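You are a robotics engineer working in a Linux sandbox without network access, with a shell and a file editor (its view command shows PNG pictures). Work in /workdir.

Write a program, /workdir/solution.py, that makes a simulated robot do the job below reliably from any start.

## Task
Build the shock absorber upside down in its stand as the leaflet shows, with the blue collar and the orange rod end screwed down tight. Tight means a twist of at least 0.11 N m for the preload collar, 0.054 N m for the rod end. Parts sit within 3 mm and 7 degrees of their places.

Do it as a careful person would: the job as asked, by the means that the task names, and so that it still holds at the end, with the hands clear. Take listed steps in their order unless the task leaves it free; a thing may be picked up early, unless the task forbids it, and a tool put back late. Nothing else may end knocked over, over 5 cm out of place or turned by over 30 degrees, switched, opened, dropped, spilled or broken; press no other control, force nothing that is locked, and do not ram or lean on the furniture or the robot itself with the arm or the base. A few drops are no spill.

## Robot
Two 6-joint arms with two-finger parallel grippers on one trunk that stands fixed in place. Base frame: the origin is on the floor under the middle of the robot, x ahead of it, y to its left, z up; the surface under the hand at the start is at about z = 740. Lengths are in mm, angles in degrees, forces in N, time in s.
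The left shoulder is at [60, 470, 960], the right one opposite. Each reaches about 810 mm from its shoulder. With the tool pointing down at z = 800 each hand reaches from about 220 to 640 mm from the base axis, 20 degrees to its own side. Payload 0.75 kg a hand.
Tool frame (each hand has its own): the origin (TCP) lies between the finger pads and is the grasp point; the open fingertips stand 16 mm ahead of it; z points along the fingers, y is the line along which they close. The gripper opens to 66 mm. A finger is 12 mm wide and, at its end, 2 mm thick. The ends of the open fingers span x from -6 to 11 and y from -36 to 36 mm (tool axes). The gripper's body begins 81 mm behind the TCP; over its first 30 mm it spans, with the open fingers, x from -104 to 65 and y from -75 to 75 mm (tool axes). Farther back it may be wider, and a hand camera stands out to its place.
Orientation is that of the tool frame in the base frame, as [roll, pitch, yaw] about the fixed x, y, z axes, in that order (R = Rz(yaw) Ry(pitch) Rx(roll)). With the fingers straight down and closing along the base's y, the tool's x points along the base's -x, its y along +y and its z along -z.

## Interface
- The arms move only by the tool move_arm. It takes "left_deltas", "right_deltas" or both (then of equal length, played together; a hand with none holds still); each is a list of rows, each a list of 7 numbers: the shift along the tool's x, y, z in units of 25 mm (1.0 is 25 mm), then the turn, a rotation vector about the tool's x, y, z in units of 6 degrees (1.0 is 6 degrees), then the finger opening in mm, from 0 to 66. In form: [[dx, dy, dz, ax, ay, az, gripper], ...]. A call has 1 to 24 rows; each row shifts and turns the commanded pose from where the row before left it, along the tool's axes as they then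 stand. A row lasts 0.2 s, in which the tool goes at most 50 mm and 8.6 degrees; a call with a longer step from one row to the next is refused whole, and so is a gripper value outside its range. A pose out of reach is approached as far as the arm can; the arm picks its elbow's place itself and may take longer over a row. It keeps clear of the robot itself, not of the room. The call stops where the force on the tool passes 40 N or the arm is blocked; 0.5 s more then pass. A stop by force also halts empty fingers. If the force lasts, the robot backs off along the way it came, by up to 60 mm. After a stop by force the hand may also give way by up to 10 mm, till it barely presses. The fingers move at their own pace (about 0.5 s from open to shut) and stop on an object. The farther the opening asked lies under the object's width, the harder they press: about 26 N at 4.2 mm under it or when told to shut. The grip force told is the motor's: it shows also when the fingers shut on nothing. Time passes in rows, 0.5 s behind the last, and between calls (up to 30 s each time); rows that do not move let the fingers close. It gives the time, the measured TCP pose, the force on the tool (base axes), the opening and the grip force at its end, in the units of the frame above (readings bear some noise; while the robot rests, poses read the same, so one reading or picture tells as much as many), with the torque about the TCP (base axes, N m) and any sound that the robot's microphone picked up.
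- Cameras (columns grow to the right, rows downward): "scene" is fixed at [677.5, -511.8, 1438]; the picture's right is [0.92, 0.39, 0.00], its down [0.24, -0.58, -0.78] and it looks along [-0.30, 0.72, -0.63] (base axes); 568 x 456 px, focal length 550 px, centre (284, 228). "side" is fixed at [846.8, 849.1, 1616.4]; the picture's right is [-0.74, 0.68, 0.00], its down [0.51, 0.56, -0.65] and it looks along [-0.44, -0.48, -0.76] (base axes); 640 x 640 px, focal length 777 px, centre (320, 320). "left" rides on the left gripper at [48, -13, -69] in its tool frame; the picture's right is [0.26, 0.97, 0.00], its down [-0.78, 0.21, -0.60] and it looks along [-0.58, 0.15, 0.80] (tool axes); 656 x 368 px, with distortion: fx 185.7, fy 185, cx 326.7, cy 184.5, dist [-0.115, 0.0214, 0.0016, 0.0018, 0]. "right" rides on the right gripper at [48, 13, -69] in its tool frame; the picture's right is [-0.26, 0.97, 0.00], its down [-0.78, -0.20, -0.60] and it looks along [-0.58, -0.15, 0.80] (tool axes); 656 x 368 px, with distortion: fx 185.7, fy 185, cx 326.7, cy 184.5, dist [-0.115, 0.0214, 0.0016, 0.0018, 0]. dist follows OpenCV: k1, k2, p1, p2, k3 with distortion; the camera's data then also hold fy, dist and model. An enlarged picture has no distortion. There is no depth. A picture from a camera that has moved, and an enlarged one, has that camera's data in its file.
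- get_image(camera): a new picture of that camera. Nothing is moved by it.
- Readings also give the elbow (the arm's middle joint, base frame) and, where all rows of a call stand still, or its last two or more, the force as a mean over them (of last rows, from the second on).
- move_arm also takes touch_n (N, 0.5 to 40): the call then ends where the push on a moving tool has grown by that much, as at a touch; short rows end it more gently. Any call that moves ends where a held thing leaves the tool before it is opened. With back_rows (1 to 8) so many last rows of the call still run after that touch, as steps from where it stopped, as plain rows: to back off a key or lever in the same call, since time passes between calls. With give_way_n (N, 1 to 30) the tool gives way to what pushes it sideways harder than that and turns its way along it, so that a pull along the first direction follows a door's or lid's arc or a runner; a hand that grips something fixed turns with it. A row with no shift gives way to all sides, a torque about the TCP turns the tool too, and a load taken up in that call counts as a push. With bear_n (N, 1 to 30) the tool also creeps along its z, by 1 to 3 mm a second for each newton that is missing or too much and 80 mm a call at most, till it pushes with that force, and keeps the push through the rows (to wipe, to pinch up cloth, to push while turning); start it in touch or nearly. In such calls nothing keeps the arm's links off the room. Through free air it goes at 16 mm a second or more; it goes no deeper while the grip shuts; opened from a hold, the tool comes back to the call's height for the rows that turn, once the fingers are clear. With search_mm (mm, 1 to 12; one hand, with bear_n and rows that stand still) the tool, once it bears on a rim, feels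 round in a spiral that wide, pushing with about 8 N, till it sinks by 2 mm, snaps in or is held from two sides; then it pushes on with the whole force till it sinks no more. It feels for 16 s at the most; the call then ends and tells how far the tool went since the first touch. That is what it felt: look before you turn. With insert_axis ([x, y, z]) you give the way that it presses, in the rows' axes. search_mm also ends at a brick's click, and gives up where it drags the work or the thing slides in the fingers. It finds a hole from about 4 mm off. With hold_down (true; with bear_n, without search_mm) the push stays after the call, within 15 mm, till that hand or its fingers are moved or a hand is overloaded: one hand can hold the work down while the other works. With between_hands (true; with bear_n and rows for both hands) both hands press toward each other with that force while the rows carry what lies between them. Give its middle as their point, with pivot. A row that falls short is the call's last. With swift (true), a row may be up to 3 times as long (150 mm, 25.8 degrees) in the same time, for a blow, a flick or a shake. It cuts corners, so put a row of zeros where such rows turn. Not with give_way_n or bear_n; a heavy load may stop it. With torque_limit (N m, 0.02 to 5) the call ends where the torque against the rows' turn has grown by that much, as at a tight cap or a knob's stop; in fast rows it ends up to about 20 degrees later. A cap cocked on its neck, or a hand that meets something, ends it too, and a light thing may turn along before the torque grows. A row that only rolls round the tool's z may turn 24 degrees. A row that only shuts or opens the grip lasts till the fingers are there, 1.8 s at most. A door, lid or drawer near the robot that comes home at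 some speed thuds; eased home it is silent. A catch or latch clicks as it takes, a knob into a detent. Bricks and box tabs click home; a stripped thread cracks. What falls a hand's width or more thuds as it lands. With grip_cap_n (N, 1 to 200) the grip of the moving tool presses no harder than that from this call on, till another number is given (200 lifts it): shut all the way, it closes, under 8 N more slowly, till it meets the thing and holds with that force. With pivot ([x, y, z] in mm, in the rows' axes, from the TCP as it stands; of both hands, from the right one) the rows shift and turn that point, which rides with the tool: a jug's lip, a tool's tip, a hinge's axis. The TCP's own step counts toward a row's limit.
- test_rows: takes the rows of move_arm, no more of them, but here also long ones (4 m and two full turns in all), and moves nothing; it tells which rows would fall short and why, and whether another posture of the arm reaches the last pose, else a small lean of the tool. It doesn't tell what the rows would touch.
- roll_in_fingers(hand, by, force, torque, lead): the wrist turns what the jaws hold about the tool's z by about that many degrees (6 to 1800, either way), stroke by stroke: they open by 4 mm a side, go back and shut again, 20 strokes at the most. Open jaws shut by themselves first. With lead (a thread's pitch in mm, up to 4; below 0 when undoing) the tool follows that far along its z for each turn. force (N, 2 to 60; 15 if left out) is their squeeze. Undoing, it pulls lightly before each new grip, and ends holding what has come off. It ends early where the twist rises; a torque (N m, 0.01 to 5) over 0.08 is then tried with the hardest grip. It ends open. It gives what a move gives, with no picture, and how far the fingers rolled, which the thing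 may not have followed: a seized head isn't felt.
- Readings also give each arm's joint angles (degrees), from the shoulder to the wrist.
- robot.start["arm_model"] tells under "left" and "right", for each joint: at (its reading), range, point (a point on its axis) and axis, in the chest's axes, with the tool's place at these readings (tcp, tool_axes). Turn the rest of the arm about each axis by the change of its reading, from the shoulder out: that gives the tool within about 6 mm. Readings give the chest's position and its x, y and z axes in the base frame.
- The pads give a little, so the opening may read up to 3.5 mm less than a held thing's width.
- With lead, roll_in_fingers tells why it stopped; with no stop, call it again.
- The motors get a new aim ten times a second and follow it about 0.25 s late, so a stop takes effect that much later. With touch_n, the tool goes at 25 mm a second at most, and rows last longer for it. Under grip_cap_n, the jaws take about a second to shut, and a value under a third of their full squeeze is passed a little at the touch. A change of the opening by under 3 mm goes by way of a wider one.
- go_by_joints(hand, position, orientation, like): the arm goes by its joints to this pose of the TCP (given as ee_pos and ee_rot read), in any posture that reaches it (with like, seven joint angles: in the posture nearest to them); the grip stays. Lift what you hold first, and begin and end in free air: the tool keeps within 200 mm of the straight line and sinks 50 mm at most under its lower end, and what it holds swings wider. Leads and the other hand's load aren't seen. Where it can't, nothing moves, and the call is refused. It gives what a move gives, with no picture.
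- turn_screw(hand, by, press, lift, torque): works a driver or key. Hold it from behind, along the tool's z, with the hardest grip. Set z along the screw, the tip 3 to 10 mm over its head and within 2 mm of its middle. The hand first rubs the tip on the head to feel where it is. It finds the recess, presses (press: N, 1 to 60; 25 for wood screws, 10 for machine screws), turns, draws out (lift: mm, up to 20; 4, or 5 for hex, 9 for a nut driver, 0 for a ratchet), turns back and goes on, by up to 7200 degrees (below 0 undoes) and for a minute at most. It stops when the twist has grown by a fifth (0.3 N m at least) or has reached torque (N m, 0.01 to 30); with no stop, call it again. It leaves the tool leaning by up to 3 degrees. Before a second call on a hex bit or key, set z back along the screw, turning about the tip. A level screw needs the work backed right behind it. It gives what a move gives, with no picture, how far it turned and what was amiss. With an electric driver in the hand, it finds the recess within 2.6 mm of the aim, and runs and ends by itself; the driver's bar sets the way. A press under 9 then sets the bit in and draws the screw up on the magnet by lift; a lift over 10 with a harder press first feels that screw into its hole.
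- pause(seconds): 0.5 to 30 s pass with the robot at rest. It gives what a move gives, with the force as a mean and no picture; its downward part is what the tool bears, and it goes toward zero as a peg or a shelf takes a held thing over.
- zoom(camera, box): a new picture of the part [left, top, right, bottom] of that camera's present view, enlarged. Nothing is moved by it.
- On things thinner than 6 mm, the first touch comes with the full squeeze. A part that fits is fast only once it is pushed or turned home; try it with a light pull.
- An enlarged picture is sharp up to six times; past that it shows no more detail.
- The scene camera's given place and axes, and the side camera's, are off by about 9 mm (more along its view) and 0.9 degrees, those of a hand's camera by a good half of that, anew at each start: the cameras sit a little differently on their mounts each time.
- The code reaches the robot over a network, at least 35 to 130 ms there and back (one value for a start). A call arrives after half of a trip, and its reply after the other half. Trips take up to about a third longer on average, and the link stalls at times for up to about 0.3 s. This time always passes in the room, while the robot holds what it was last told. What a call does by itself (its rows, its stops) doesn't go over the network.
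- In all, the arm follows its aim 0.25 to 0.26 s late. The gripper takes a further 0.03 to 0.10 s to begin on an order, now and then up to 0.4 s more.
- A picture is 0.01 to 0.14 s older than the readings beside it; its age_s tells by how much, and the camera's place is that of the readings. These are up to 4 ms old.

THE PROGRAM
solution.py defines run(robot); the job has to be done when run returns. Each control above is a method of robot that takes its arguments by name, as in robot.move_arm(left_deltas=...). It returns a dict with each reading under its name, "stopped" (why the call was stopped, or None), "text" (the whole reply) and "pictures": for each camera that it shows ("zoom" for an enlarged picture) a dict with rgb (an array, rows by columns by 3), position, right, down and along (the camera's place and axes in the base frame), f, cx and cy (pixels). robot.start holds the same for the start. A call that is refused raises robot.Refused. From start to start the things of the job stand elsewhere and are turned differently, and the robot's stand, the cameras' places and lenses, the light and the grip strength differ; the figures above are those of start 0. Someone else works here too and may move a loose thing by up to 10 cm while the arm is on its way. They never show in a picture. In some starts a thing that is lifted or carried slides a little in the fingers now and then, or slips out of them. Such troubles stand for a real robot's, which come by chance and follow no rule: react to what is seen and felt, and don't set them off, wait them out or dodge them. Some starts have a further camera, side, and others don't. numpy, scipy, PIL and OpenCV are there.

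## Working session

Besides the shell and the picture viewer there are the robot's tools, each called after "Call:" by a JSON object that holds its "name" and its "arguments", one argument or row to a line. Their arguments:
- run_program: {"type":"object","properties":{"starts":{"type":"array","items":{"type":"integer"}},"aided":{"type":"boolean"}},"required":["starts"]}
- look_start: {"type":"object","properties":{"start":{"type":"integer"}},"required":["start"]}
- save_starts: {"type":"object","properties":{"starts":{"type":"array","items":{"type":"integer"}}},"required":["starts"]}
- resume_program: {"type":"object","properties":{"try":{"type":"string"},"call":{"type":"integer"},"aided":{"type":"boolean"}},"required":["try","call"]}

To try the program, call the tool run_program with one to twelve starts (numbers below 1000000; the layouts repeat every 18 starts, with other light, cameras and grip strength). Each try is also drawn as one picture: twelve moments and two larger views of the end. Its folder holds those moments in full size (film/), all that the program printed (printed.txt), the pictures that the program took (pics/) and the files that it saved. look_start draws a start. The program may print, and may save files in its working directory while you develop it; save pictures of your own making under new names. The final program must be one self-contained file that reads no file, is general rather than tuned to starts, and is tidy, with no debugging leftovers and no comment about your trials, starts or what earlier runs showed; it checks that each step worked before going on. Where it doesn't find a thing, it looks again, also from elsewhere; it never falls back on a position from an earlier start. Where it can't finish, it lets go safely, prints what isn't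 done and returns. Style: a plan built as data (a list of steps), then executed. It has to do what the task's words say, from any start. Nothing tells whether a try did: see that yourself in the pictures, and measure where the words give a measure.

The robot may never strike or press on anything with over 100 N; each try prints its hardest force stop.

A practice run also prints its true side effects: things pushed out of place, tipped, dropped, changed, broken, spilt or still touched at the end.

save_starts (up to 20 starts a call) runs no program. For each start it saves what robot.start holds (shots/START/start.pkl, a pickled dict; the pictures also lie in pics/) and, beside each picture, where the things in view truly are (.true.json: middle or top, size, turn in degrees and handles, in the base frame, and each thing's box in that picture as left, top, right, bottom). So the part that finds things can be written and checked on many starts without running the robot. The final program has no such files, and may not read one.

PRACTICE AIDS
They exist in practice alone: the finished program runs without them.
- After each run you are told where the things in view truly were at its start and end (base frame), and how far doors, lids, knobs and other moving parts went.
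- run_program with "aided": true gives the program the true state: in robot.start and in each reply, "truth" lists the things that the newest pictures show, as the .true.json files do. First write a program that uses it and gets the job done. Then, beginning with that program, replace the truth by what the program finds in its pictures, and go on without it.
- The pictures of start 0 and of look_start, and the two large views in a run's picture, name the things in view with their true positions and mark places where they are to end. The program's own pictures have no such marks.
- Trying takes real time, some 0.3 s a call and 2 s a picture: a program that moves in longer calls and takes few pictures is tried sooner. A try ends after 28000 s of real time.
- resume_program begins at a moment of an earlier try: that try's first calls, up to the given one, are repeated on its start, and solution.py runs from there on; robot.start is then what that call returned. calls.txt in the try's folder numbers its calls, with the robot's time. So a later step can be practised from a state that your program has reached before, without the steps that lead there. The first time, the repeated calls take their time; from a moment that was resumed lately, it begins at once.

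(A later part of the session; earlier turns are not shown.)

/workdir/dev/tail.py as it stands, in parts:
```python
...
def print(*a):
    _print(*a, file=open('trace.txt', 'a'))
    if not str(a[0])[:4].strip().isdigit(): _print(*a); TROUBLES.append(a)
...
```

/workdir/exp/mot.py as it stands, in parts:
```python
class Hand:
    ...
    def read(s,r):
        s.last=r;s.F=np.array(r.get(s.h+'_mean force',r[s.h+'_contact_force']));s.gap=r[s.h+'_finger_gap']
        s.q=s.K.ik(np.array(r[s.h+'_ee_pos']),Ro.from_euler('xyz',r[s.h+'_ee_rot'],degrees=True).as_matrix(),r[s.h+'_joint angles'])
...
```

View /workdir/runs/039_start209/film.png

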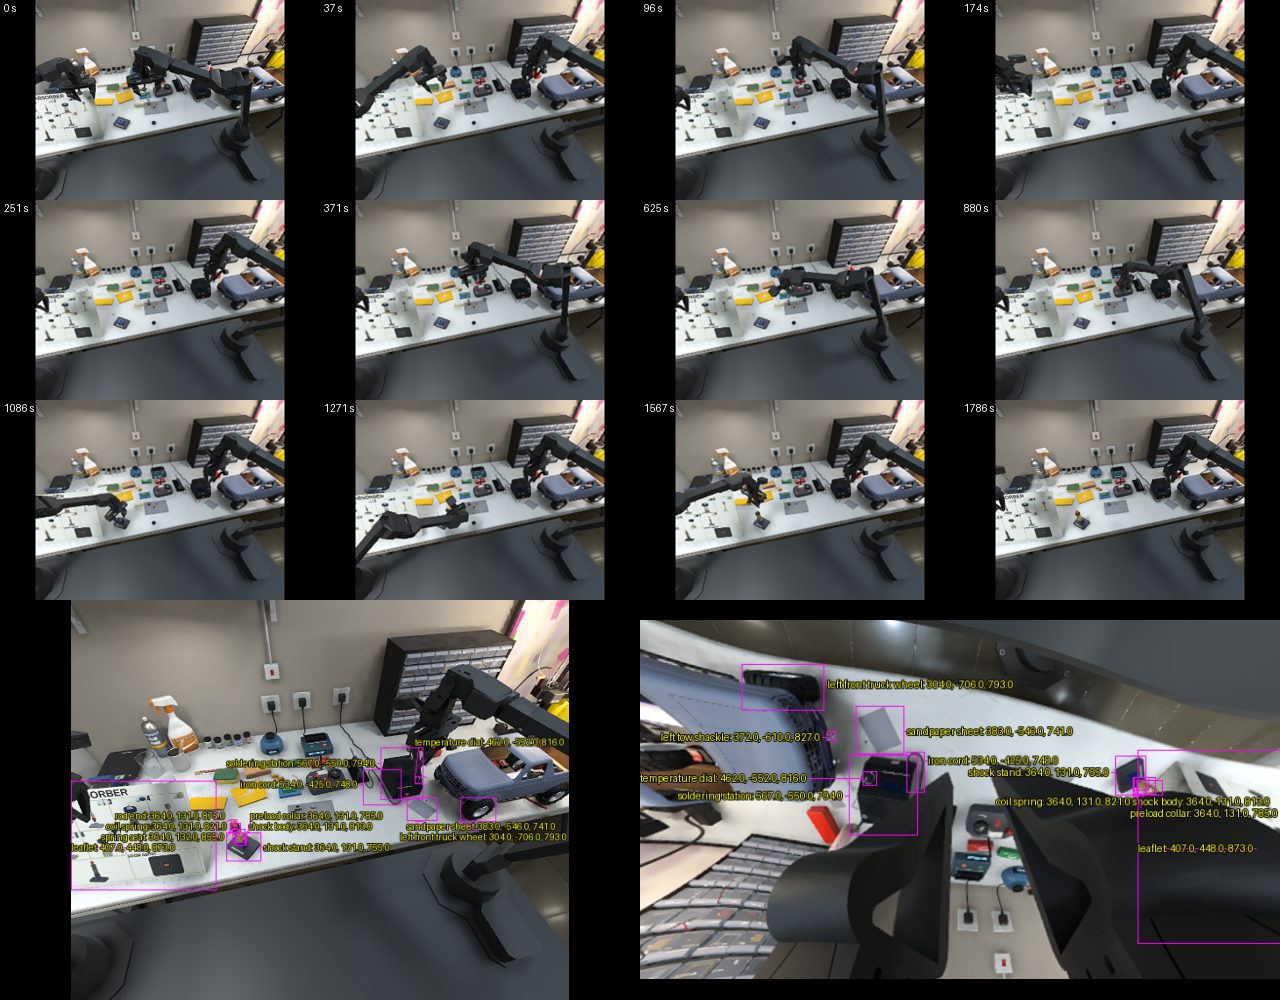

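View /workdir/runs/039_start216/film.png

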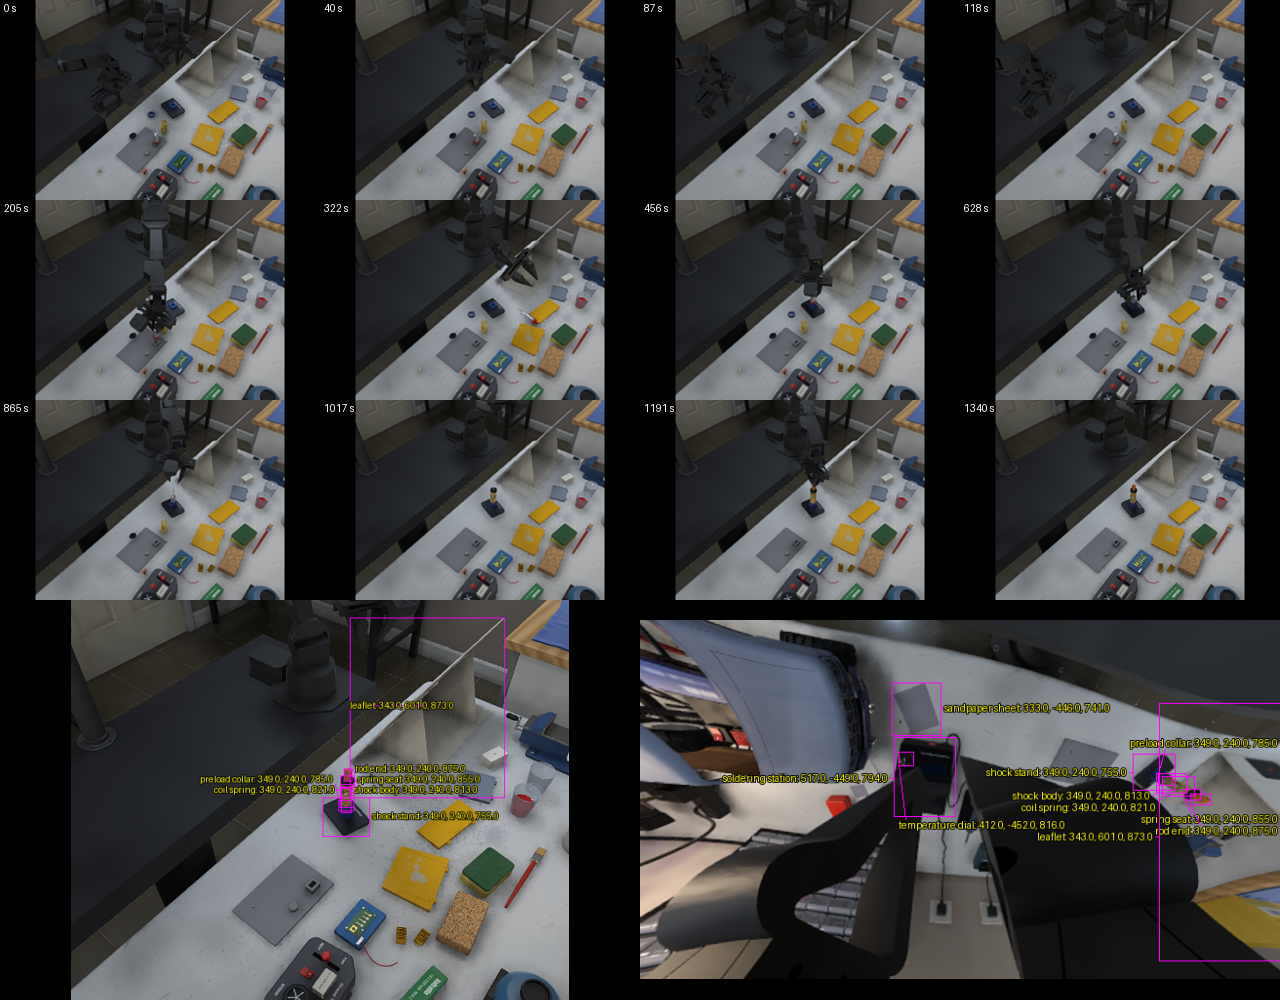

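```bash
cd /workdir && head -n 70 runs/039_start209/calls.txt | cut -c1-200; ls runs/039_start209/pics | head -n 80; cat dev/up.py
```

```text
1 1.4 s move_arm
2 2.6 s move_arm
3 8.1 s move_arm
4 13.5 s move_arm
5 17.3 s move_arm
6 18.9 s move_arm
7 19.0 s zoom
8 20.1 s move_arm
9 20.2 s zoom
10 21.7 s move_arm
11 21.8 s zoom
12 23.1 s zoom
13 24.2 s zoom
14 26.6 s move_arm
15 26.7 s zoom
16 27.0 s zoom
17 27.6 s zoom
18 30.9 s move_arm
19 31.1 s zoom
20 31.4 s zoom
21 37.3 s move_arm
22 38.3 s move_arm
23 38.4 s zoom
24 38.9 s zoom
25 39.6 s zoom
26 45.1 s move_arm
27 47.2 s move_arm
28 47.3 s zoom
29 47.6 s zoom
30 48.2 s zoom
31 53.7 s move_arm
32 57.5 s move_arm
33 63.0 s move_arm
34 66.6 s move_arm
35 67.6 s move_arm
36 67.7 s zoom
37 68.8 s move_arm
38 68.9 s zoom
39 69.9 s move_arm
40 70.0 s zoom
41 70.9 s zoom
42 72.9 s zoom
43 75.2 s move_arm
44 75.3 s zoom
45 76.0 s zoom
46 77.5 s zoom
47 80.8 s move_arm
48 81.0 s zoom
49 81.4 s zoom
50 88.0 s move_arm
51 89.0 s move_arm
52 89.2 s zoom
53 90.8 s zoom
54 96.3 s move_arm
55 98.1 s move_arm
56 98.2 s zoom
57 100.3 s zoom
58 106.2 s move_arm
59 109.0 s move_arm
60 109.1 s zoom
61 109.3 s zoom
62 112.7 s move_arm
63 112.8 s zoom
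64 113.0 s zoom
65 115.2 s move_arm
66 115.4 s zoom
67 115.5 s zoom
68 121.0 s move_arm
69 124.4 s move_arm
70 129.8 s move_arm
000_left.json
000_left.png
000_right.json
000_right.png
000_scene.json
000_scene.png
000_side.json
000_side.png
010_zoom.json
010_zoom.png
012_zoom.json
012_zoom.png
014_zoom.json
014_zoom.png
015_zoom.json
015_zoom.png
016_zoom.json
016_zoom.png
019_zoom.json
019_zoom.png
020_zoom.json
020_zoom.png
021_zoom.json
021_zoom.png
024_zoom.json
024_zoom.png
025_zoom.json
025_zoom.png
029_zoom.json
029_zoom.png
030_zoom.json
030_zoom.png
031_zoom.json
031_zoom.png
035_zoom.json
035_zoom.png
036_zoom.json
036_zoom.png
037_zoom.json
037_zoom.png
045_zoom.json
045_zoom.png
048_zoom.json
048_zoom.png
050_zoom.json
050_zoom.png
051_zoom.json
051_zoom.png
052_zoom.json
052_zoom.png
055_zoom.json
055_zoom.png
056_zoom.json
056_zoom.png
057_zoom.json
057_zoom.png
060_zoom.json
060_zoom.png
061_zoom.json
061_zoom.png
065_zoom.json
065_zoom.png
066_zoom.json
066_zoom.png
070_zoom.json
070_zoom.png
071_zoom.json
071_zoom.png
075_zoom.json
075_zoom.png
076_zoom.json
076_zoom.png
079_zoom.json
079_zoom.png
080_zoom.json
080_zoom.png
082_zoom.json
082_zoom.png
083_zoom.json
083_zoom.png
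# montage of an unaided run's pictures: up.py RUN index-list
import sys,glob,os,cv2,numpy as np
F=sorted(glob.glob(f'/workdir/runs/{sys.argv[1]}/pics/*_zoom.png'),key=lambda f:int(os.path.basename(f).split('_')[0]));ims=[]
for i in eval(sys.argv[2]):
    im=cv2.resize(cv2.imread(F[i]),(520,292),interpolation=cv2.INTER_AREA);cv2.putText(im,str(i%len(F)),(5,20),0,.6,(0,255,0),2);ims.append(im)
while len(ims)%3: ims.append(ims[0]*0)
cv2.imwrite('/workdir/v/a.jpg',np.vstack([np.hstack(ims[i:i+3]) for i in range(0,len(ims),3)]));print(len(F))
```

```bash
cd /workdir; ls src; wc -l src/*
```

```text
00_head.py
10_shapes.py
20_vision.py
30_kin.py
40_arm.py
50_bench.py
60_job.py
  112 src/00_head.py
  226 src/10_shapes.py
  284 src/20_vision.py
   56 src/30_kin.py
  300 src/40_arm.py
  373 src/50_bench.py
  655 src/60_job.py
 2006 total
```

```bash
cd /workdir && cat src/60_job.py
```

```text
# --------------------------------------------------------------------- job

# Where a hand looks out from, above everything on the bench: x, y to its own side, lean, and yaw to that side.
LOOKOUTS = ((300, 150, 0, -15), (380, 110, 5, -15), (430, 130, 15, -15))
TURNED_LOOKOUTS = ((390, 95, 0, 30), (440, 170, 0, -100))
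INNER_LOOKOUTS = ((330, 50, 0, -60), (300, 30, 0, 0), (280, 60, 0, 60))
FAR_LOOKOUTS = ((260, 330, 0, 0), (450, 330, 10, 0), (500, 220, 25, -30), (440, 170, 0, 150))
OVER_SHOCK = TABLE + 175
PARKED = (295, 380, 0, -25)
TILES = ((137, 0, 347, 180), (307, 0, 517, 180))
WIDE = (137, 0, 517, 210)
NEARBY = grid(range(-8, 9), range(-8, 9), [0]) * 1.5
GLIMPSED, SEEN, CLEARLY_SEEN = 0.2, 0.35, 0.55
# The shifts (along the camera's uncertain direction) and turns with which a part is offered to its place.
FEELING_FOR_SHAFT = ((0, 0), (0, 0), (1.5, 0), (-1.5, 0), (3, 0), (-3, 0))
FEELING_FOR_SLOT = ((0, 0), (0, 8), (0, -8), (2, 0), (-2, 0),
                    *((0, side * yaw) for yaw in range(19, 90, 13) for side in (1, -1)))


def lookout(arm, x, y, lean, yaw, height=1045):
    return shift([x, arm.side * y, height]) @ turn(Z, arm.side * yaw) @ turn(Y, -lean) @ DOWN


class Job:
    def __init__(self, robot):
        self.arms = [Arm(robot, hand) for hand in ("left", "right")]
        self.bench = Bench()
        self.places = self.bench.places
        self.dead_ends = []         # (kind, point) where a part seemed to be but could not be had
        self.turned = {}
        self.free_twists = [0.03]   # read while a thread ran freely: the wrist's own friction
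        self.firmest = np.inf       # the push that the fingers pass on without sliding

    # ---- moving about

    def travel(self, arm, goal):
        """Take an arm to a pose, with the other one out of the way."""
        for other in self.arms:
            if other is not arm:
                self.park(other)
        arm.follow(self.bench.route(arm, goal))

    def park(self, arm):
        goal = lookout(arm, *PARKED, height=1090)
        if norm(origin(arm.pose) - origin(goal)) > 30:
            arm.follow(self.bench.route(arm, goal))

    def raise_hands(self):
        for arm in self.arms:
            arm.rise(1060, 25)

    def let_go(self):
        for arm in self.arms:
            if arm.load:
                self.set_down(arm)

    def withdraw(self):
        for arm in self.arms:
            self.park(arm)

    # ---- looking

    def calibrate(self):
        sightings = []
        for arm in self.arms:
            mounted, count = False, 0
            for where in LOOKOUTS[::-1] + TURNED_LOOKOUTS + INNER_LOOKOUTS:
                if count >= 5 and where in INNER_LOOKOUTS:
                    break
                self.travel(arm, lookout(arm, *where))
                mounted = mounted or arm.find_mount()
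                sightings += self.landmarks(arm) if mounted else []
                count = sum(each.arm is arm for each in credible(sightings))
            if count < 2:
                raise Trouble(f"the {arm.hand} camera saw too little of the stand and the holder")
        calibrate(self.arms, credible(sightings))

    def landmarks(self, arm):
        """Sightings of the stand and the holder from where an arm is."""
        wide = arm.view(WIDE)
        for kind in (STAND, HOLDER):
            sure, pose = spot(wide, kind)
            if sure > GLIMPSED:
                view = arm.look(carry(pose, kind.corners()), 8)
                sure, pose = refine(view, kind, [pose], np.array([10, 10, 10, 4, 4, 4]))
            if sure > CLEARLY_SEEN:
                yield Sighting(arm, kind, sure, arm.reading, inverse(arm.pose) @ pose)

    def survey(self, *wanted):
        """Find all loose things; where a wanted one is missing, look from farther afield too."""
        loose = [kind for kind in (STAND, HOLDER, LEAFLET, BODY, SPRING, COLLAR, ROD_END, SEAT, BUMP_STOP)
                 if kind not in self.bench.built and (kind in PARTS or kind not in self.places)]
        views = []
        for lookouts in (LOOKOUTS, TURNED_LOOKOUTS + FAR_LOOKOUTS):
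            for arm in sorted(self.arms, key=lambda arm: abs(origin(arm.pose)[1])):
                arm.opening = 66
                for where in lookouts:
                    self.travel(arm, lookout(arm, *where))
                    views += [arm.view(box) for box in TILES]
            for kind in loose:
                self.places.pop(kind, None)
            missing = [kind for kind in loose if not self.recognise(kind, views) and kind in (wanted or loose)]
            if not missing:
                break
        self.bench.chart([view.behind(self.bench.blinds()) for view in views])
        if missing:
            self.dead_ends.clear()
            raise Trouble("cannot find the " + ", ".join(kind.name for kind in missing))
        self.bench.builder = min(self.arms, key=lambda arm: arm.distance(origin(self.places[STAND])))

    def recognise(self, kind, views):
        """Note where these views best agree that a thing is. Gives whether it shows at all."""
        def allowed(point):
            in_vain = sum(other is kind and norm((point - end)[:2]) < 15 for other, end in self.dead_ends)
            return on_bench(point) and in_vain < 2 and not (kind is COLLAR and self.bench.over(STAND, point, -22))

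        def support(finding):
            return sum([sure for sure, pose in found if norm(kind.middle(pose - finding[1])) < 10][:3]) + finding[0]

        blinds = self.bench.blinds(kind) if kind in PARTS else []
        if kind in PARTS and LEAFLET in self.places:
            blinds.append((LEAFLET.shape, self.places[LEAFLET]))
        found = [each for each in ranked(spot(view.behind(blinds), kind, allowed) for view in views) if each[0]]
        sure, pose = max(found, key=support, default=(0, None))
        if sure > SEEN:
            self.bench.note(kind, self.bench.rested(kind, pose))
        return sure > SEEN

    def give_up(self, kind):
        """Forget where a part seemed to be, so that it is sought anew."""
        if kind in PARTS:
            self.dead_ends.append((kind, kind.middle(self.places.pop(kind))))

    def examine(self, arm, kind, any_way_up=False):
        """Measure a loose thing from close by. Gives how far it is from how it was thought to lie."""
        old = self.places[kind]
        view = arm.look(carry(old, kind.corners()), 14).behind(self.bench.blinds(kind))
        guesses = list(old @ turn(Z, np.arange(0, 180, 20))) if kind is BODY and not upright(old) else [old]
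        if any_way_up:
            middle = kind.middle(old)
            guesses += [shift([*middle[:2], self.bench.floor(middle)]) @ pose for pose in kind.attitudes(True)]

        def spread(guess):
            firm = upright(guess) and not (any_way_up and kind.may_lean())
            return np.array([5, 5, 0.3, 0.3, 0.3, 8 * (kind is not BODY)] if firm else [5, 5, 1, 5, 5, 15])

        sure, pose = ranked(refine(view, kind, [guess], spread(guess), shifts=NEARBY) for guess in guesses)[0]
        gappy = kind is SPRING and not upright(old)     # seen broadside, its outline is mostly gaps
        if sure > (GLIMPSED if gappy else SEEN):
            pose = pose @ turn(Z, 180 * (pose[:3, 0] @ old[:3, 0] < 0))
            self.bench.note(kind, self.bench.rested(kind, pose) if any_way_up else pose)
            tilt = angle_between(axis_of(self.places[kind]), axis_of(old))
            return max(norm(kind.middle(pose) - kind.middle(old)), tilt / 2)
        if not self.recognise(kind, [arm.view(WIDE)]):
            self.give_up(kind)
            raise Trouble(f"the {kind.name} is not where it was")
        return np.inf

    def gauge_height(self, arm, kind):
        """Correct an arm's idea of its own height by how large a thing between its open fingers looks."""
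        place = self.bench.rested(kind, self.places[kind])
        view = arm.look(carry(place, kind.corners()), 14).behind(self.bench.blinds(kind))
        ray = kind.middle(place) - origin(view.camera)
        guesses = shift(np.outer(range(-8, 9, 4), ray / ray[2])) @ place
        sure, pose = refine(view, kind, guesses, np.array([5, 5, 4, 0.3, 0.3, 5]), shifts=NEARBY)
        as_it_is = refine(view, kind, [place], np.array([5, 5, 0, 0.3, 0.3, 5]), shifts=NEARBY)[0]
        error = kind.middle(place - pose)[2]
        if sure > max(0.62, as_it_is + 0.1) and 2.5 < abs(error) < 12:
            arm.trim(error)

    def examine_stand(self, arm):
        """Measure the stand, and so the shock in it, from where this arm is. Gives how far it has moved."""
        old = levelled(self.places[STAND])
        blinds, spread = self.bench.blinds() + arm.blinds(), np.array([5, 5, 3, 0.03, 0.03, 10])
        view = arm.look(carry(old, STAND.corners()), 10).behind(blinds)
        sure, pose = refine(view, STAND, [old], spread, 4, NEARBY)
        if sure < CLEARLY_SEEN:
            elsewhere, guess = spot(arm.look(carry(old, STAND.corners()), 110).behind(arm.blinds()), STAND)
            if elsewhere > GLIMPSED:
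                view = arm.look(carry(guess, STAND.corners()), 10).behind(arm.blinds())
                sure, pose = ranked([(sure, pose), refine(view, STAND, [levelled(guess)], spread, 4, NEARBY)])[0]
        if sure < SEEN:
            raise Trouble("the stand is not where it was")
        self.bench.note(STAND, pose)
        return norm(origin(levelled(pose) - old))

    def examine_shaft(self, arm):
        """Measure how the body leans in its slot."""
        body = self.bench.seated(BODY)
        view = arm.look(carry(body, BODY.corners()), 8).behind(self.bench.blinds(BODY) + arm.blinds())
        self.places[BODY] = fit([(view, DAMPER)], body, np.array([0.1, 0.1, 0.1, 0.2, 0.2, 0]), body, 1.5)

    def examine_load(self, arm):
        """Measure how the held part sits in the fingers. Gives by how many degrees it has swung in them."""
        kind = arm.load
        if not arm.holds():
            raise Trouble(f"the {kind.name} has slipped from the fingers")
        held, pad = arm.pose @ arm.load_pose, carry(arm.pose, HANDLING[kind].pad())
        view = arm.look(carry(held, kind.corners()), 8).behind(self.bench.blinds(kind))
        plumb = arm.pose @ turn(Y, heading(-arm.pose[2, [2, 0]]))
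        swings, needed = [0], SEEN
        if arm.gap > 10:
            spread = [2, 0.1, 2, 0.1, 3, 0.1]
            slides = 0.7 * grid(range(-7, 8), [0], range(-7, 32 if kind.height > 30 else 15))
            swings, needed = np.linspace(-30, 30, 2 * int(max(kind.height, 40) / 5) + 1), CLEARLY_SEEN
        elif kind in self.places:   # a narrow gap shows only one edge: trust the height while the part stands,
            spread, slides = [2, 0.05, 0, 0, 0, 0], 0.5 * np.outer(range(-6, 7), X)
        else:                       # and from then on take it to slide straight down
            spread, slides = [0, 0.05, 2, 0, 0, 0], 0.7 * np.outer(range(-4, 15), Z)
        sure, pose = refine(view, kind, [held], np.array(spread), 1.5, axes=plumb)
        if sure < 0.75:
            slides, tried = slides @ plumb[:3, :3].T, []
            for guess in turned_about(held, pad, np.outer(swings, plumb[:3, 1])):
                scores = view.boldness(kind.shape, guess, slides)
                tried.append((scores.max(), shift(slides[scores.argmax()]) @ guess))
            surer, guess = refine(view, kind, [each for _, each in ranked(tried)[:5]], np.array(spread), 1, axes=plumb)
            if surer > max(sure + 0.07, needed):
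                sure, pose = surer, guess
        if sure > SEEN:
            arm.load_pose = inverse(arm.pose) @ pose
        return angle_between(axis_of(held), axis_of(arm.pose @ arm.load_pose))

    def examine_mounted(self, arm, kind, heights):
        """Look for a part on the shock, about these heights over its place. Gives whether it is there."""
        seated = self.bench.seated(kind)
        guesses = seated @ shift(np.outer(heights, Z))
        view = arm.look(carry(guesses, kind.corners()), 10).behind(self.bench.blinds(kind))
        if kind is BODY:
            view.blinds.append((STAND.shape, self.places[STAND]))
        if kind is ROD_END:
            guesses = [guess @ turn(Z, yaw) for guess in guesses for yaw in kind.yaws]
        sure, pose = refine(view, kind, guesses, np.array([0.5, 0.5, 2, 0.5, 0.5, 15 * (kind is ROD_END)]))
        there = sure > SEEN and norm(origin(inverse(seated) @ pose)[:2]) < 4
        if there:
            self.places[kind] = pose
        return there

    def inspect(self, kind):
        """Look for a part on the shock, from several sides if need be. Gives its height over its place, or None."""
        arm = self.bench.builder
        heights = [HANDLING[kind].thread]
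        for viewpoint in self.bench.viewpoints():
            self.travel(arm, viewpoint)
            self.examine_stand(arm)
            if self.examine_mounted(arm, kind, heights):
                return self.bench.height(kind)
            heights = np.arange(0, self.bench.way_in(kind) + 5, 5)
        return None

    # ---- taking and putting

    def choose_grasp(self, kind):
        """Take a part straight to its place where that is easy; else have either arm set it down handier first."""
        bench, handling = self.bench, HANDLING[kind]
        if kind is STAND:
            return bench.grasp(bench.builder, kind, lambda *_: (None, np.zeros(1)), 0, handling.lean)
        best = min((bench.grasp(arm, kind, bench.mounting_costs, 0, handling.lean)
                    for arm in (self.arms if kind is BODY else [bench.builder])), key=lambda grasp: grasp.cost)
        detour = 7 + min(10, bench.mounting_costs(bench.builder, kind, handling.grips(0)[:1])[1].min())
        for least_lean, most_lean in ((0, 60), (75, 145), (155, 180)):
            if best.cost < (np.inf if least_lean else detour + 1):
                break
            for arm in self.arms:
                grasp = bench.grasp(arm, kind, bench.resting_costs, least_lean, most_lean)
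                if grasp.cost + detour < best.cost:
                    best = replace(grasp, cost=grasp.cost + detour, direct=False)
        return best

    def approach(self, kind):
        """Bring open fingers close over a thing that has been seen twice in the same place."""
        moved = np.inf
        for _ in range(8):
            grasp = self.choose_grasp(kind)
            if grasp.arm is None:
                for arm in self.arms:
                    arm.snags.clear()
                self.give_up(kind)
                raise Trouble(f"no hand can get at the {kind.name}")
            self.bench.note(kind, grasp.place)
            arm = grasp.arm
            arm.opening = float(HANDLING[kind].width(grasp.grip)) + 14
            self.travel(arm, backed(grasp.place @ grasp.grip, 90))
            if moved > 20:
                moved = self.examine(arm, kind, kind not in (STAND, BODY))
                if kind is BODY:
                    self.align_with_holder(arm)
                continue
            arm.move(backed(grasp.place @ grasp.grip, 28))
< truncated lines 289-330 >
        arm.load, arm.load_pose = kind, held
        if not arm.holds():
            arm.snags.append(arm.pose)
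            raise Trouble(f"the fingers missed the {kind.name}")
        return grasp

    def lift(self, arm):
        """Lift a part just gripped. Seen where it still stands, it also tells the hand's true height."""
        kind = arm.load
        self.examine_load(arm)
        place = self.places.pop(kind)
        if axis_of(place)[2] > 0.99:
            arm.trim(0.6 * np.clip(carry(place - arm.pose @ arm.load_pose, Z * HANDLING[kind].hold)[2], -4, 4))
        start, foot = arm.pose, origin(arm.load_pose)
        for height in (6, 12, 18) if kind is BODY else ():
            arm.nudge(foot, carry(start, foot) - carry(arm.pose, foot), (origin(arm.pose) - origin(start))[2] - height)
        arm.move(arm.raised(start, origin(start)[2] + 35), 10)
        self.examine_load(arm)

    def set_down(self, arm):
        """Put the held part on a bare spot."""
        kind = arm.load
        for leeway in (5, 8, 14, 20, 30):
            grip = inverse(arm.load_pose)
            targets, costs = self.bench.resting_costs(arm, kind, backed(grip, np.c_[[0, 4, 12]]), 15)
            if np.isinf(costs.min()):
                targets, costs = self.bench.unloading_costs(arm)
            if np.isinf(costs.min()):
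                break
            target = targets[(costs + [0, 10, 20]).min(1).argmin()]
            self.travel(arm, shift(Z * 30) @ target @ inverse(arm.load_pose))
            if self.examine_load(arm) > leeway:
                continue
            arm.move(shift(Z * 12) @ target @ inverse(arm.load_pose), 8)
            arm.lower(origin(arm.load_pose), shift(origin(target)), origin(target)[2] - 0.5, 3, 15)
            if origin(arm.pose @ arm.load_pose)[2] < origin(target)[2] + leeway:
                arm.release(14)
                self.bench.note(kind, levelled(target) if axis_of(target)[2] > 0.5 else target)
                arm.move(backed(arm.pose, 50), 12)
                return
            self.bench.room = np.minimum(self.bench.room, norm(self.bench.CELLS - origin(target)) - 20)
            arm.rise(origin(arm.pose)[2] + 30)
        raise Trouble(f"the {kind.name} cannot be set down as it is held")

    def hover(self, arm):
        """Bring the held part over its place and measure both. Gives the turn in which it can go in, if any."""
        kind, bench = arm.load, self.bench
        for _ in range(4):
            targets, costs = bench.mounting_costs(arm, kind, inverse(arm.load_pose)[None])
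            if np.isinf(costs.min()) or angle_between(axis_of(arm.load_pose), -Z) > HANDLING[kind].lean * 1.3 + 5:
                break
            target = targets[costs.argmin()]
            spin = inverse(bench.seated(kind)) @ target
            goal = hovering(target @ inverse(arm.load_pose), bench.way_in(kind) + 18)
            self.travel(arm, arm.raised(goal, 0))
            swung, moved = self.examine_load(arm), self.examine_stand(arm)
            if swung < 6 and moved < 15:
                return spin
        return None

    def insert(self, arm):
        """Lower the held part into its place and let go of it there; feel about for it if need be."""
        kind, handling, way_in = arm.load, HANDLING[arm.load], self.bench.way_in(arm.load)

        def foot():
            return origin(inverse(self.bench.seated(kind)) @ arm.pose @ arm.load_pose)

        def lower(height, step, tolerance):
            line = shift(offset * unit(arm.pose[:3, 0] * [1, 1, 0])) @ self.bench.seated(kind)
            return arm.lower(origin(arm.load_pose), line, origin(line)[2] + height, step, tolerance)

        last_yaw = 0
        for offset, yaw in FEELING_FOR_SLOT if kind is BODY else FEELING_FOR_SHAFT:
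            arm.load_pose, last_yaw = arm.load_pose @ turn(Z, yaw - last_yaw), yaw
            spin = self.hover(arm)
            if spin is None:
                break
            if kind is not BODY:
                self.examine_shaft(arm)
            entry = self.bench.seated(kind) @ shift(Z * (way_in + 12)) @ spin
            arm.move(arm.reaching(entry @ inverse(arm.load_pose)), 8)
            lower(way_in + 5, 4, 1.5)
            if self.examine_load(arm) < 6 and (foot()[2] > way_in or norm(foot()[:2]) < 2):
                if lower(way_in - 4, 2.5, 0.6) and lower(handling.thread + 6, 8, 2):
                    lower(handling.thread + 0.5, 3, 1.2)
                self.examine_load(arm)
            if foot()[2] < handling.caught and norm(foot()[:2]) < (4 if kind is BODY else 5.5) + abs(offset):
                self.leave(arm)
                return
            arm.rise(origin(arm.pose)[2] + way_in + 14 - foot()[2])
        self.set_down(arm)
        raise Trouble(f"the {kind.name} does not go into its place")

    def leave(self, arm):
        """Let go of a part that is in its place; the rod end is first given a start on its thread."""
        kind = arm.load
        self.turned[kind] = 90 * (kind is ROD_END)
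        if self.turned[kind]:
            arm.bear(7)
            arm.roll(self.turned[kind], 12)
        arm.bear(min(arm.push, 1))
        arm.release()
        arm.move(arm.reaching(backed(arm.pose, 30)), 10)
        arm.rise(OVER_SHOCK, 20)

    def come_down(self, kind):
        """Bring the builder's open fingers down over a part on the shock."""
        arm = self.bench.builder
        arm.opening = HANDLING[kind].opening()
        for _ in range(3):
            self.travel(arm, arm.raised(self.bench.stroke(kind)[0], OVER_SHOCK))
            if self.examine_stand(arm) < 8:
                arm.move(arm.reaching(backed(self.bench.stroke(kind)[0], 12)), 15)
                return
        raise Trouble("the stand does not stay put")

    def grip_mounted(self, kind, tool, spinning=False):
        """Grip a part on the shock, with the hand turned like the pose tool.

        To be spun it has to lie on the hand's axis; the middle of the pads holds it better.
        """
        arm, handling = self.bench.builder, HANDLING[kind]
        arm.roll(arm.linkage.angles(tool)[5] - arm.angles[5], 22)
        self.examine_stand(arm)
        self.examine_mounted(arm, kind, [self.bench.height(kind)])
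        tools = self.bench.rolling_costs(kind, self.places[kind])[0]
        goal = shift(origin(tools[0]) - origin(tool)) @ tool @ shift(-X * (0 if spinning else handling.pad_x))
        arm.settle(goal, handling.pad() * Z, 1.2)
        arm.grip(0)
        if not -3.8 < arm.gap - handling.width(inverse(self.places[kind]) @ arm.pose) < 1.2:
            raise Trouble(f"the fingers missed the {kind.name}")

    def pull_off(self, kind):
        """Take a part that does not sit right off the shock again."""
        arm = self.bench.builder
        self.come_down(kind)
        self.grip_mounted(kind, self.bench.stroke(kind)[0])
        arm.load, arm.load_pose = kind, inverse(arm.pose) @ self.places.pop(kind)
        self.bench.built = [part for part in self.bench.built if part is not kind]
        arm.rise(OVER_SHOCK + HANDLING[kind].hold)

    # ---- the steps

    def position_stand(self):
        """Slide the stand a little if the builder lacks the reach or the room to screw where it is."""
        if not self.bench.stand_shift().any():
            return
        arm = self.take(STAND).arm
        try:
            arm.drag(self.bench.stand_shift())
        finally:
            place = levelled(arm.pose @ arm.load_pose)
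            self.bench.slid += origin(place - levelled(self.places[STAND]))
            self.bench.note(STAND, place)
        arm.release(30)
        arm.move(arm.raised(backed(arm.pose, 80), 0), 12)
        self.examine_stand(arm)

    def mount(self, kind):
        """Bring a part to its place on the shock and see that it is there."""
        for _ in range(10):
            holding = [arm for arm in self.arms if arm.load is kind]
            if holding:
                self.insert(holding[0])
                continue
            if kind not in self.places or self.bench.over(STAND, kind.middle(self.places[kind]), -30):
                self.places.pop(kind, None)
                height = self.inspect(kind)
                if height is None:
                    self.survey(kind)
                elif height > HANDLING[kind].thread + 4:
                    self.pull_off(kind)
                else:
                    self.bench.built.append(kind)
                    return
                continue
            grasp = self.take(kind)
            self.lift(grasp.arm)
            if not grasp.direct:
                self.set_down(grasp.arm)
        raise Trouble(f"the {kind.name} is still not in its place")

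    def tighten(self, kind):
        """Screw a part tight. If its thread does not take, put it on anew, overturned if its ends look alike."""
        arm = self.bench.builder
        if kind not in self.bench.built:
            self.mount(kind)
        if not self.screw_down(kind):
            self.pull_off(kind)
            if kind.reversible:
                arm.load_pose = kind.overturned(arm.load_pose)
            self.set_down(arm)
            raise Trouble(f"the {kind.name} turns without getting tight")

    def screw_down(self, kind):
        """Turn a part on the shock, stroke by stroke. Gives whether it became tight.

        Once the thread is used up, less margin is asked for, since weak fingers slide first. A part that has
        dropped past the start of its thread gets no such benefit of the doubt.
        """
        arm, handling = self.bench.builder, HANDLING[kind]
        self.come_down(kind)
        resisted, dropped = 0, False
        for _ in range(40):
            to_go = handling.winding() - self.turned.setdefault(kind, 0)
            if to_go < (-90 if dropped else -1080):
                break
            tool, length = self.bench.stroke(kind)
            length = length if to_go > 60 else min(length, 100)
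            self.grip_mounted(kind, tool, length > 100)
            dropped |= not self.turned[kind] and self.bench.height(kind) < handling.thread / 3
            enough = handling.twist * (0.75 if to_go < 0 and not dropped else 1)
            first, across = arm.angles[5], 90 * round((yaw_of(self.places[kind]) - yaw_of(arm.pose)) / 90)
            self.run_down(arm, first + min(length, to_go - 50))
            resisted = resisted + 1 if self.pull_tight(arm, handling, first + length, enough) else 0
            self.turned[kind] += arm.angles[5] - first
            self.places[kind] = self.places[kind] @ turn(Z, yaw_of(arm.pose) + across - yaw_of(self.places[kind]))
            arm.bear(1)
            arm.grip(handling.opening())
            early = self.turned[kind] < handling.winding() - 150
            if resisted >= (2 if early else 1):
                arm.rise(OVER_SHOCK, 15)
                return True
        return False

    def run_down(self, arm, last):
        """Turn a part briskly along the free stretch of its thread, up to the tool roll last."""
        arm.bear(6)
        while arm.angles[5] < last - 3:
            if arm.roll(min(110, last - arm.angles[5]), 16, torque_limit=0.15):
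                return
            self.free_twists.append(arm.twist)

    def pull_tight(self, arm, handling, last, enough):
        """Turn a part gently up to the tool roll last, holding the stand down. Gives whether it became tight.

        Fingers that have slid on the part no longer tell its twist; they press less the next time.
        """
        yaw, start, twists = yaw_of(self.places[STAND]), arm.pose, [0]
        press = min(handling.press, self.firmest, arm.squeeze / 2)
        while arm.angles[5] < last - 3:
            arm.bear(max(arm.push, press))
            if norm(origin(arm.pose - start)) > 4.5 and (press > 8 or len(twists) > 6):
                self.firmest = max(8, press - 3.5)
                break
            arm.roll(min(3 if twists[-1] > 0.4 * handling.twist else 8, last - arm.angles[5]), 11)
            twists.append(arm.twist - np.median(self.free_twists))
            if min(twists[-2:]) > enough or twists[-1] > enough + 0.1:
                return True
            if twists[-1] > 0.4 * handling.twist or len(twists) % 3 == 0:
                self.examine_stand(arm)
                if wrap(yaw - yaw_of(self.places[STAND])) > 5:
                    return True
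        return False

    def look_over(self):
        height = self.inspect(ROD_END)
        if height is None or abs(height) > 7:
            raise Trouble("the rod end is not seen in its place")

    def recover(self):
        """After a trouble, open fingers that hold no loose part, and lift the hands clear."""
        for arm in self.arms:
            if arm.opening == 0 and (arm.load is STAND or not arm.holds()):
                arm.bear(min(arm.push, 2))
                arm.release(max(14, 40 - arm.gap))
            height = OVER_SHOCK + (HANDLING[arm.load].hold if arm.load else 0)
            if origin(arm.pose)[2] < height - 10:
                arm.rise(height, 12)


@dataclass(frozen=True)
class Step:
    what: str
    action: object
    arguments: tuple = ()
    tries: int = 8
    vital: bool = True


PLAN = [
    Step("raise the hands", Job.raise_hands),
    Step("calibrate cameras and arms", Job.calibrate, tries=2),
    Step("find the things", Job.survey, tries=2),
    Step("bring the stand within reach", Job.position_stand, vital=False),
    Step("put the shock body into the stand", Job.mount, (BODY,)),
    Step("put the preload collar on", Job.mount, (COLLAR,)),
    Step("screw the preload collar tight", Job.tighten, (COLLAR,)),
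    Step("put the bump stop on", Job.mount, (BUMP_STOP,)),
    Step("put the coil spring on", Job.mount, (SPRING,)),
    Step("put the spring seat on", Job.mount, (SEAT,)),
    Step("put the rod end on", Job.mount, (ROD_END,)),
    Step("screw the rod end tight", Job.tighten, (ROD_END,)),
    Step("look the finished shock over", Job.look_over, tries=2),
    Step("take the hands clear", Job.withdraw),
]
WIND_DOWN = [
    Step("put down what is held", Job.let_go, tries=2),
    Step("take the hands clear", Job.withdraw, tries=2),
]


def perform(robot, job, step):
    """Try a step until it works. Gives whether it did."""
    for attempt in range(step.tries + 1):
        try:
            if attempt:
                job.recover()
            if attempt < step.tries:
                step.action(job, *step.arguments)
                return True
        except (Trouble, robot.Refused) as trouble:
            print(f"{step.what}: {trouble}")
    return False


def run(robot):
    job = Job(robot)
    for number, step in enumerate(PLAN):
        if not perform(robot, job, step) and step.vital:
            for last_step in WIND_DOWN:
                perform(robot, job, last_step)
            print("Not done: " + "; ".join(step.what for step in PLAN[number:]))
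            return
    print("The shock absorber is built.")
```

```bash
cd /workdir && python dev/up.py 039_start209 "range(50,140,6)"; python - <<'E'
import glob,json,os
F=sorted(glob.glob('/workdir/runs/039_start209/pics/*_zoom.json'),key=lambda f:int(os.path.basename(f).split('_')[0]))
print(len(F)); print(open(F[60]).read()[:600])
E
```

```text
299
299
{"position": [327.0, -116.2, 1119.0], "right": [0.0088, 0.9963, 0.0849], "down": [0.8104, -0.0568, 0.5831], "along": [0.5858, 0.0638, -0.808], "f": 318.8, "cx": 503.9, "cy": 380.8, "age_s": 0.023}
```

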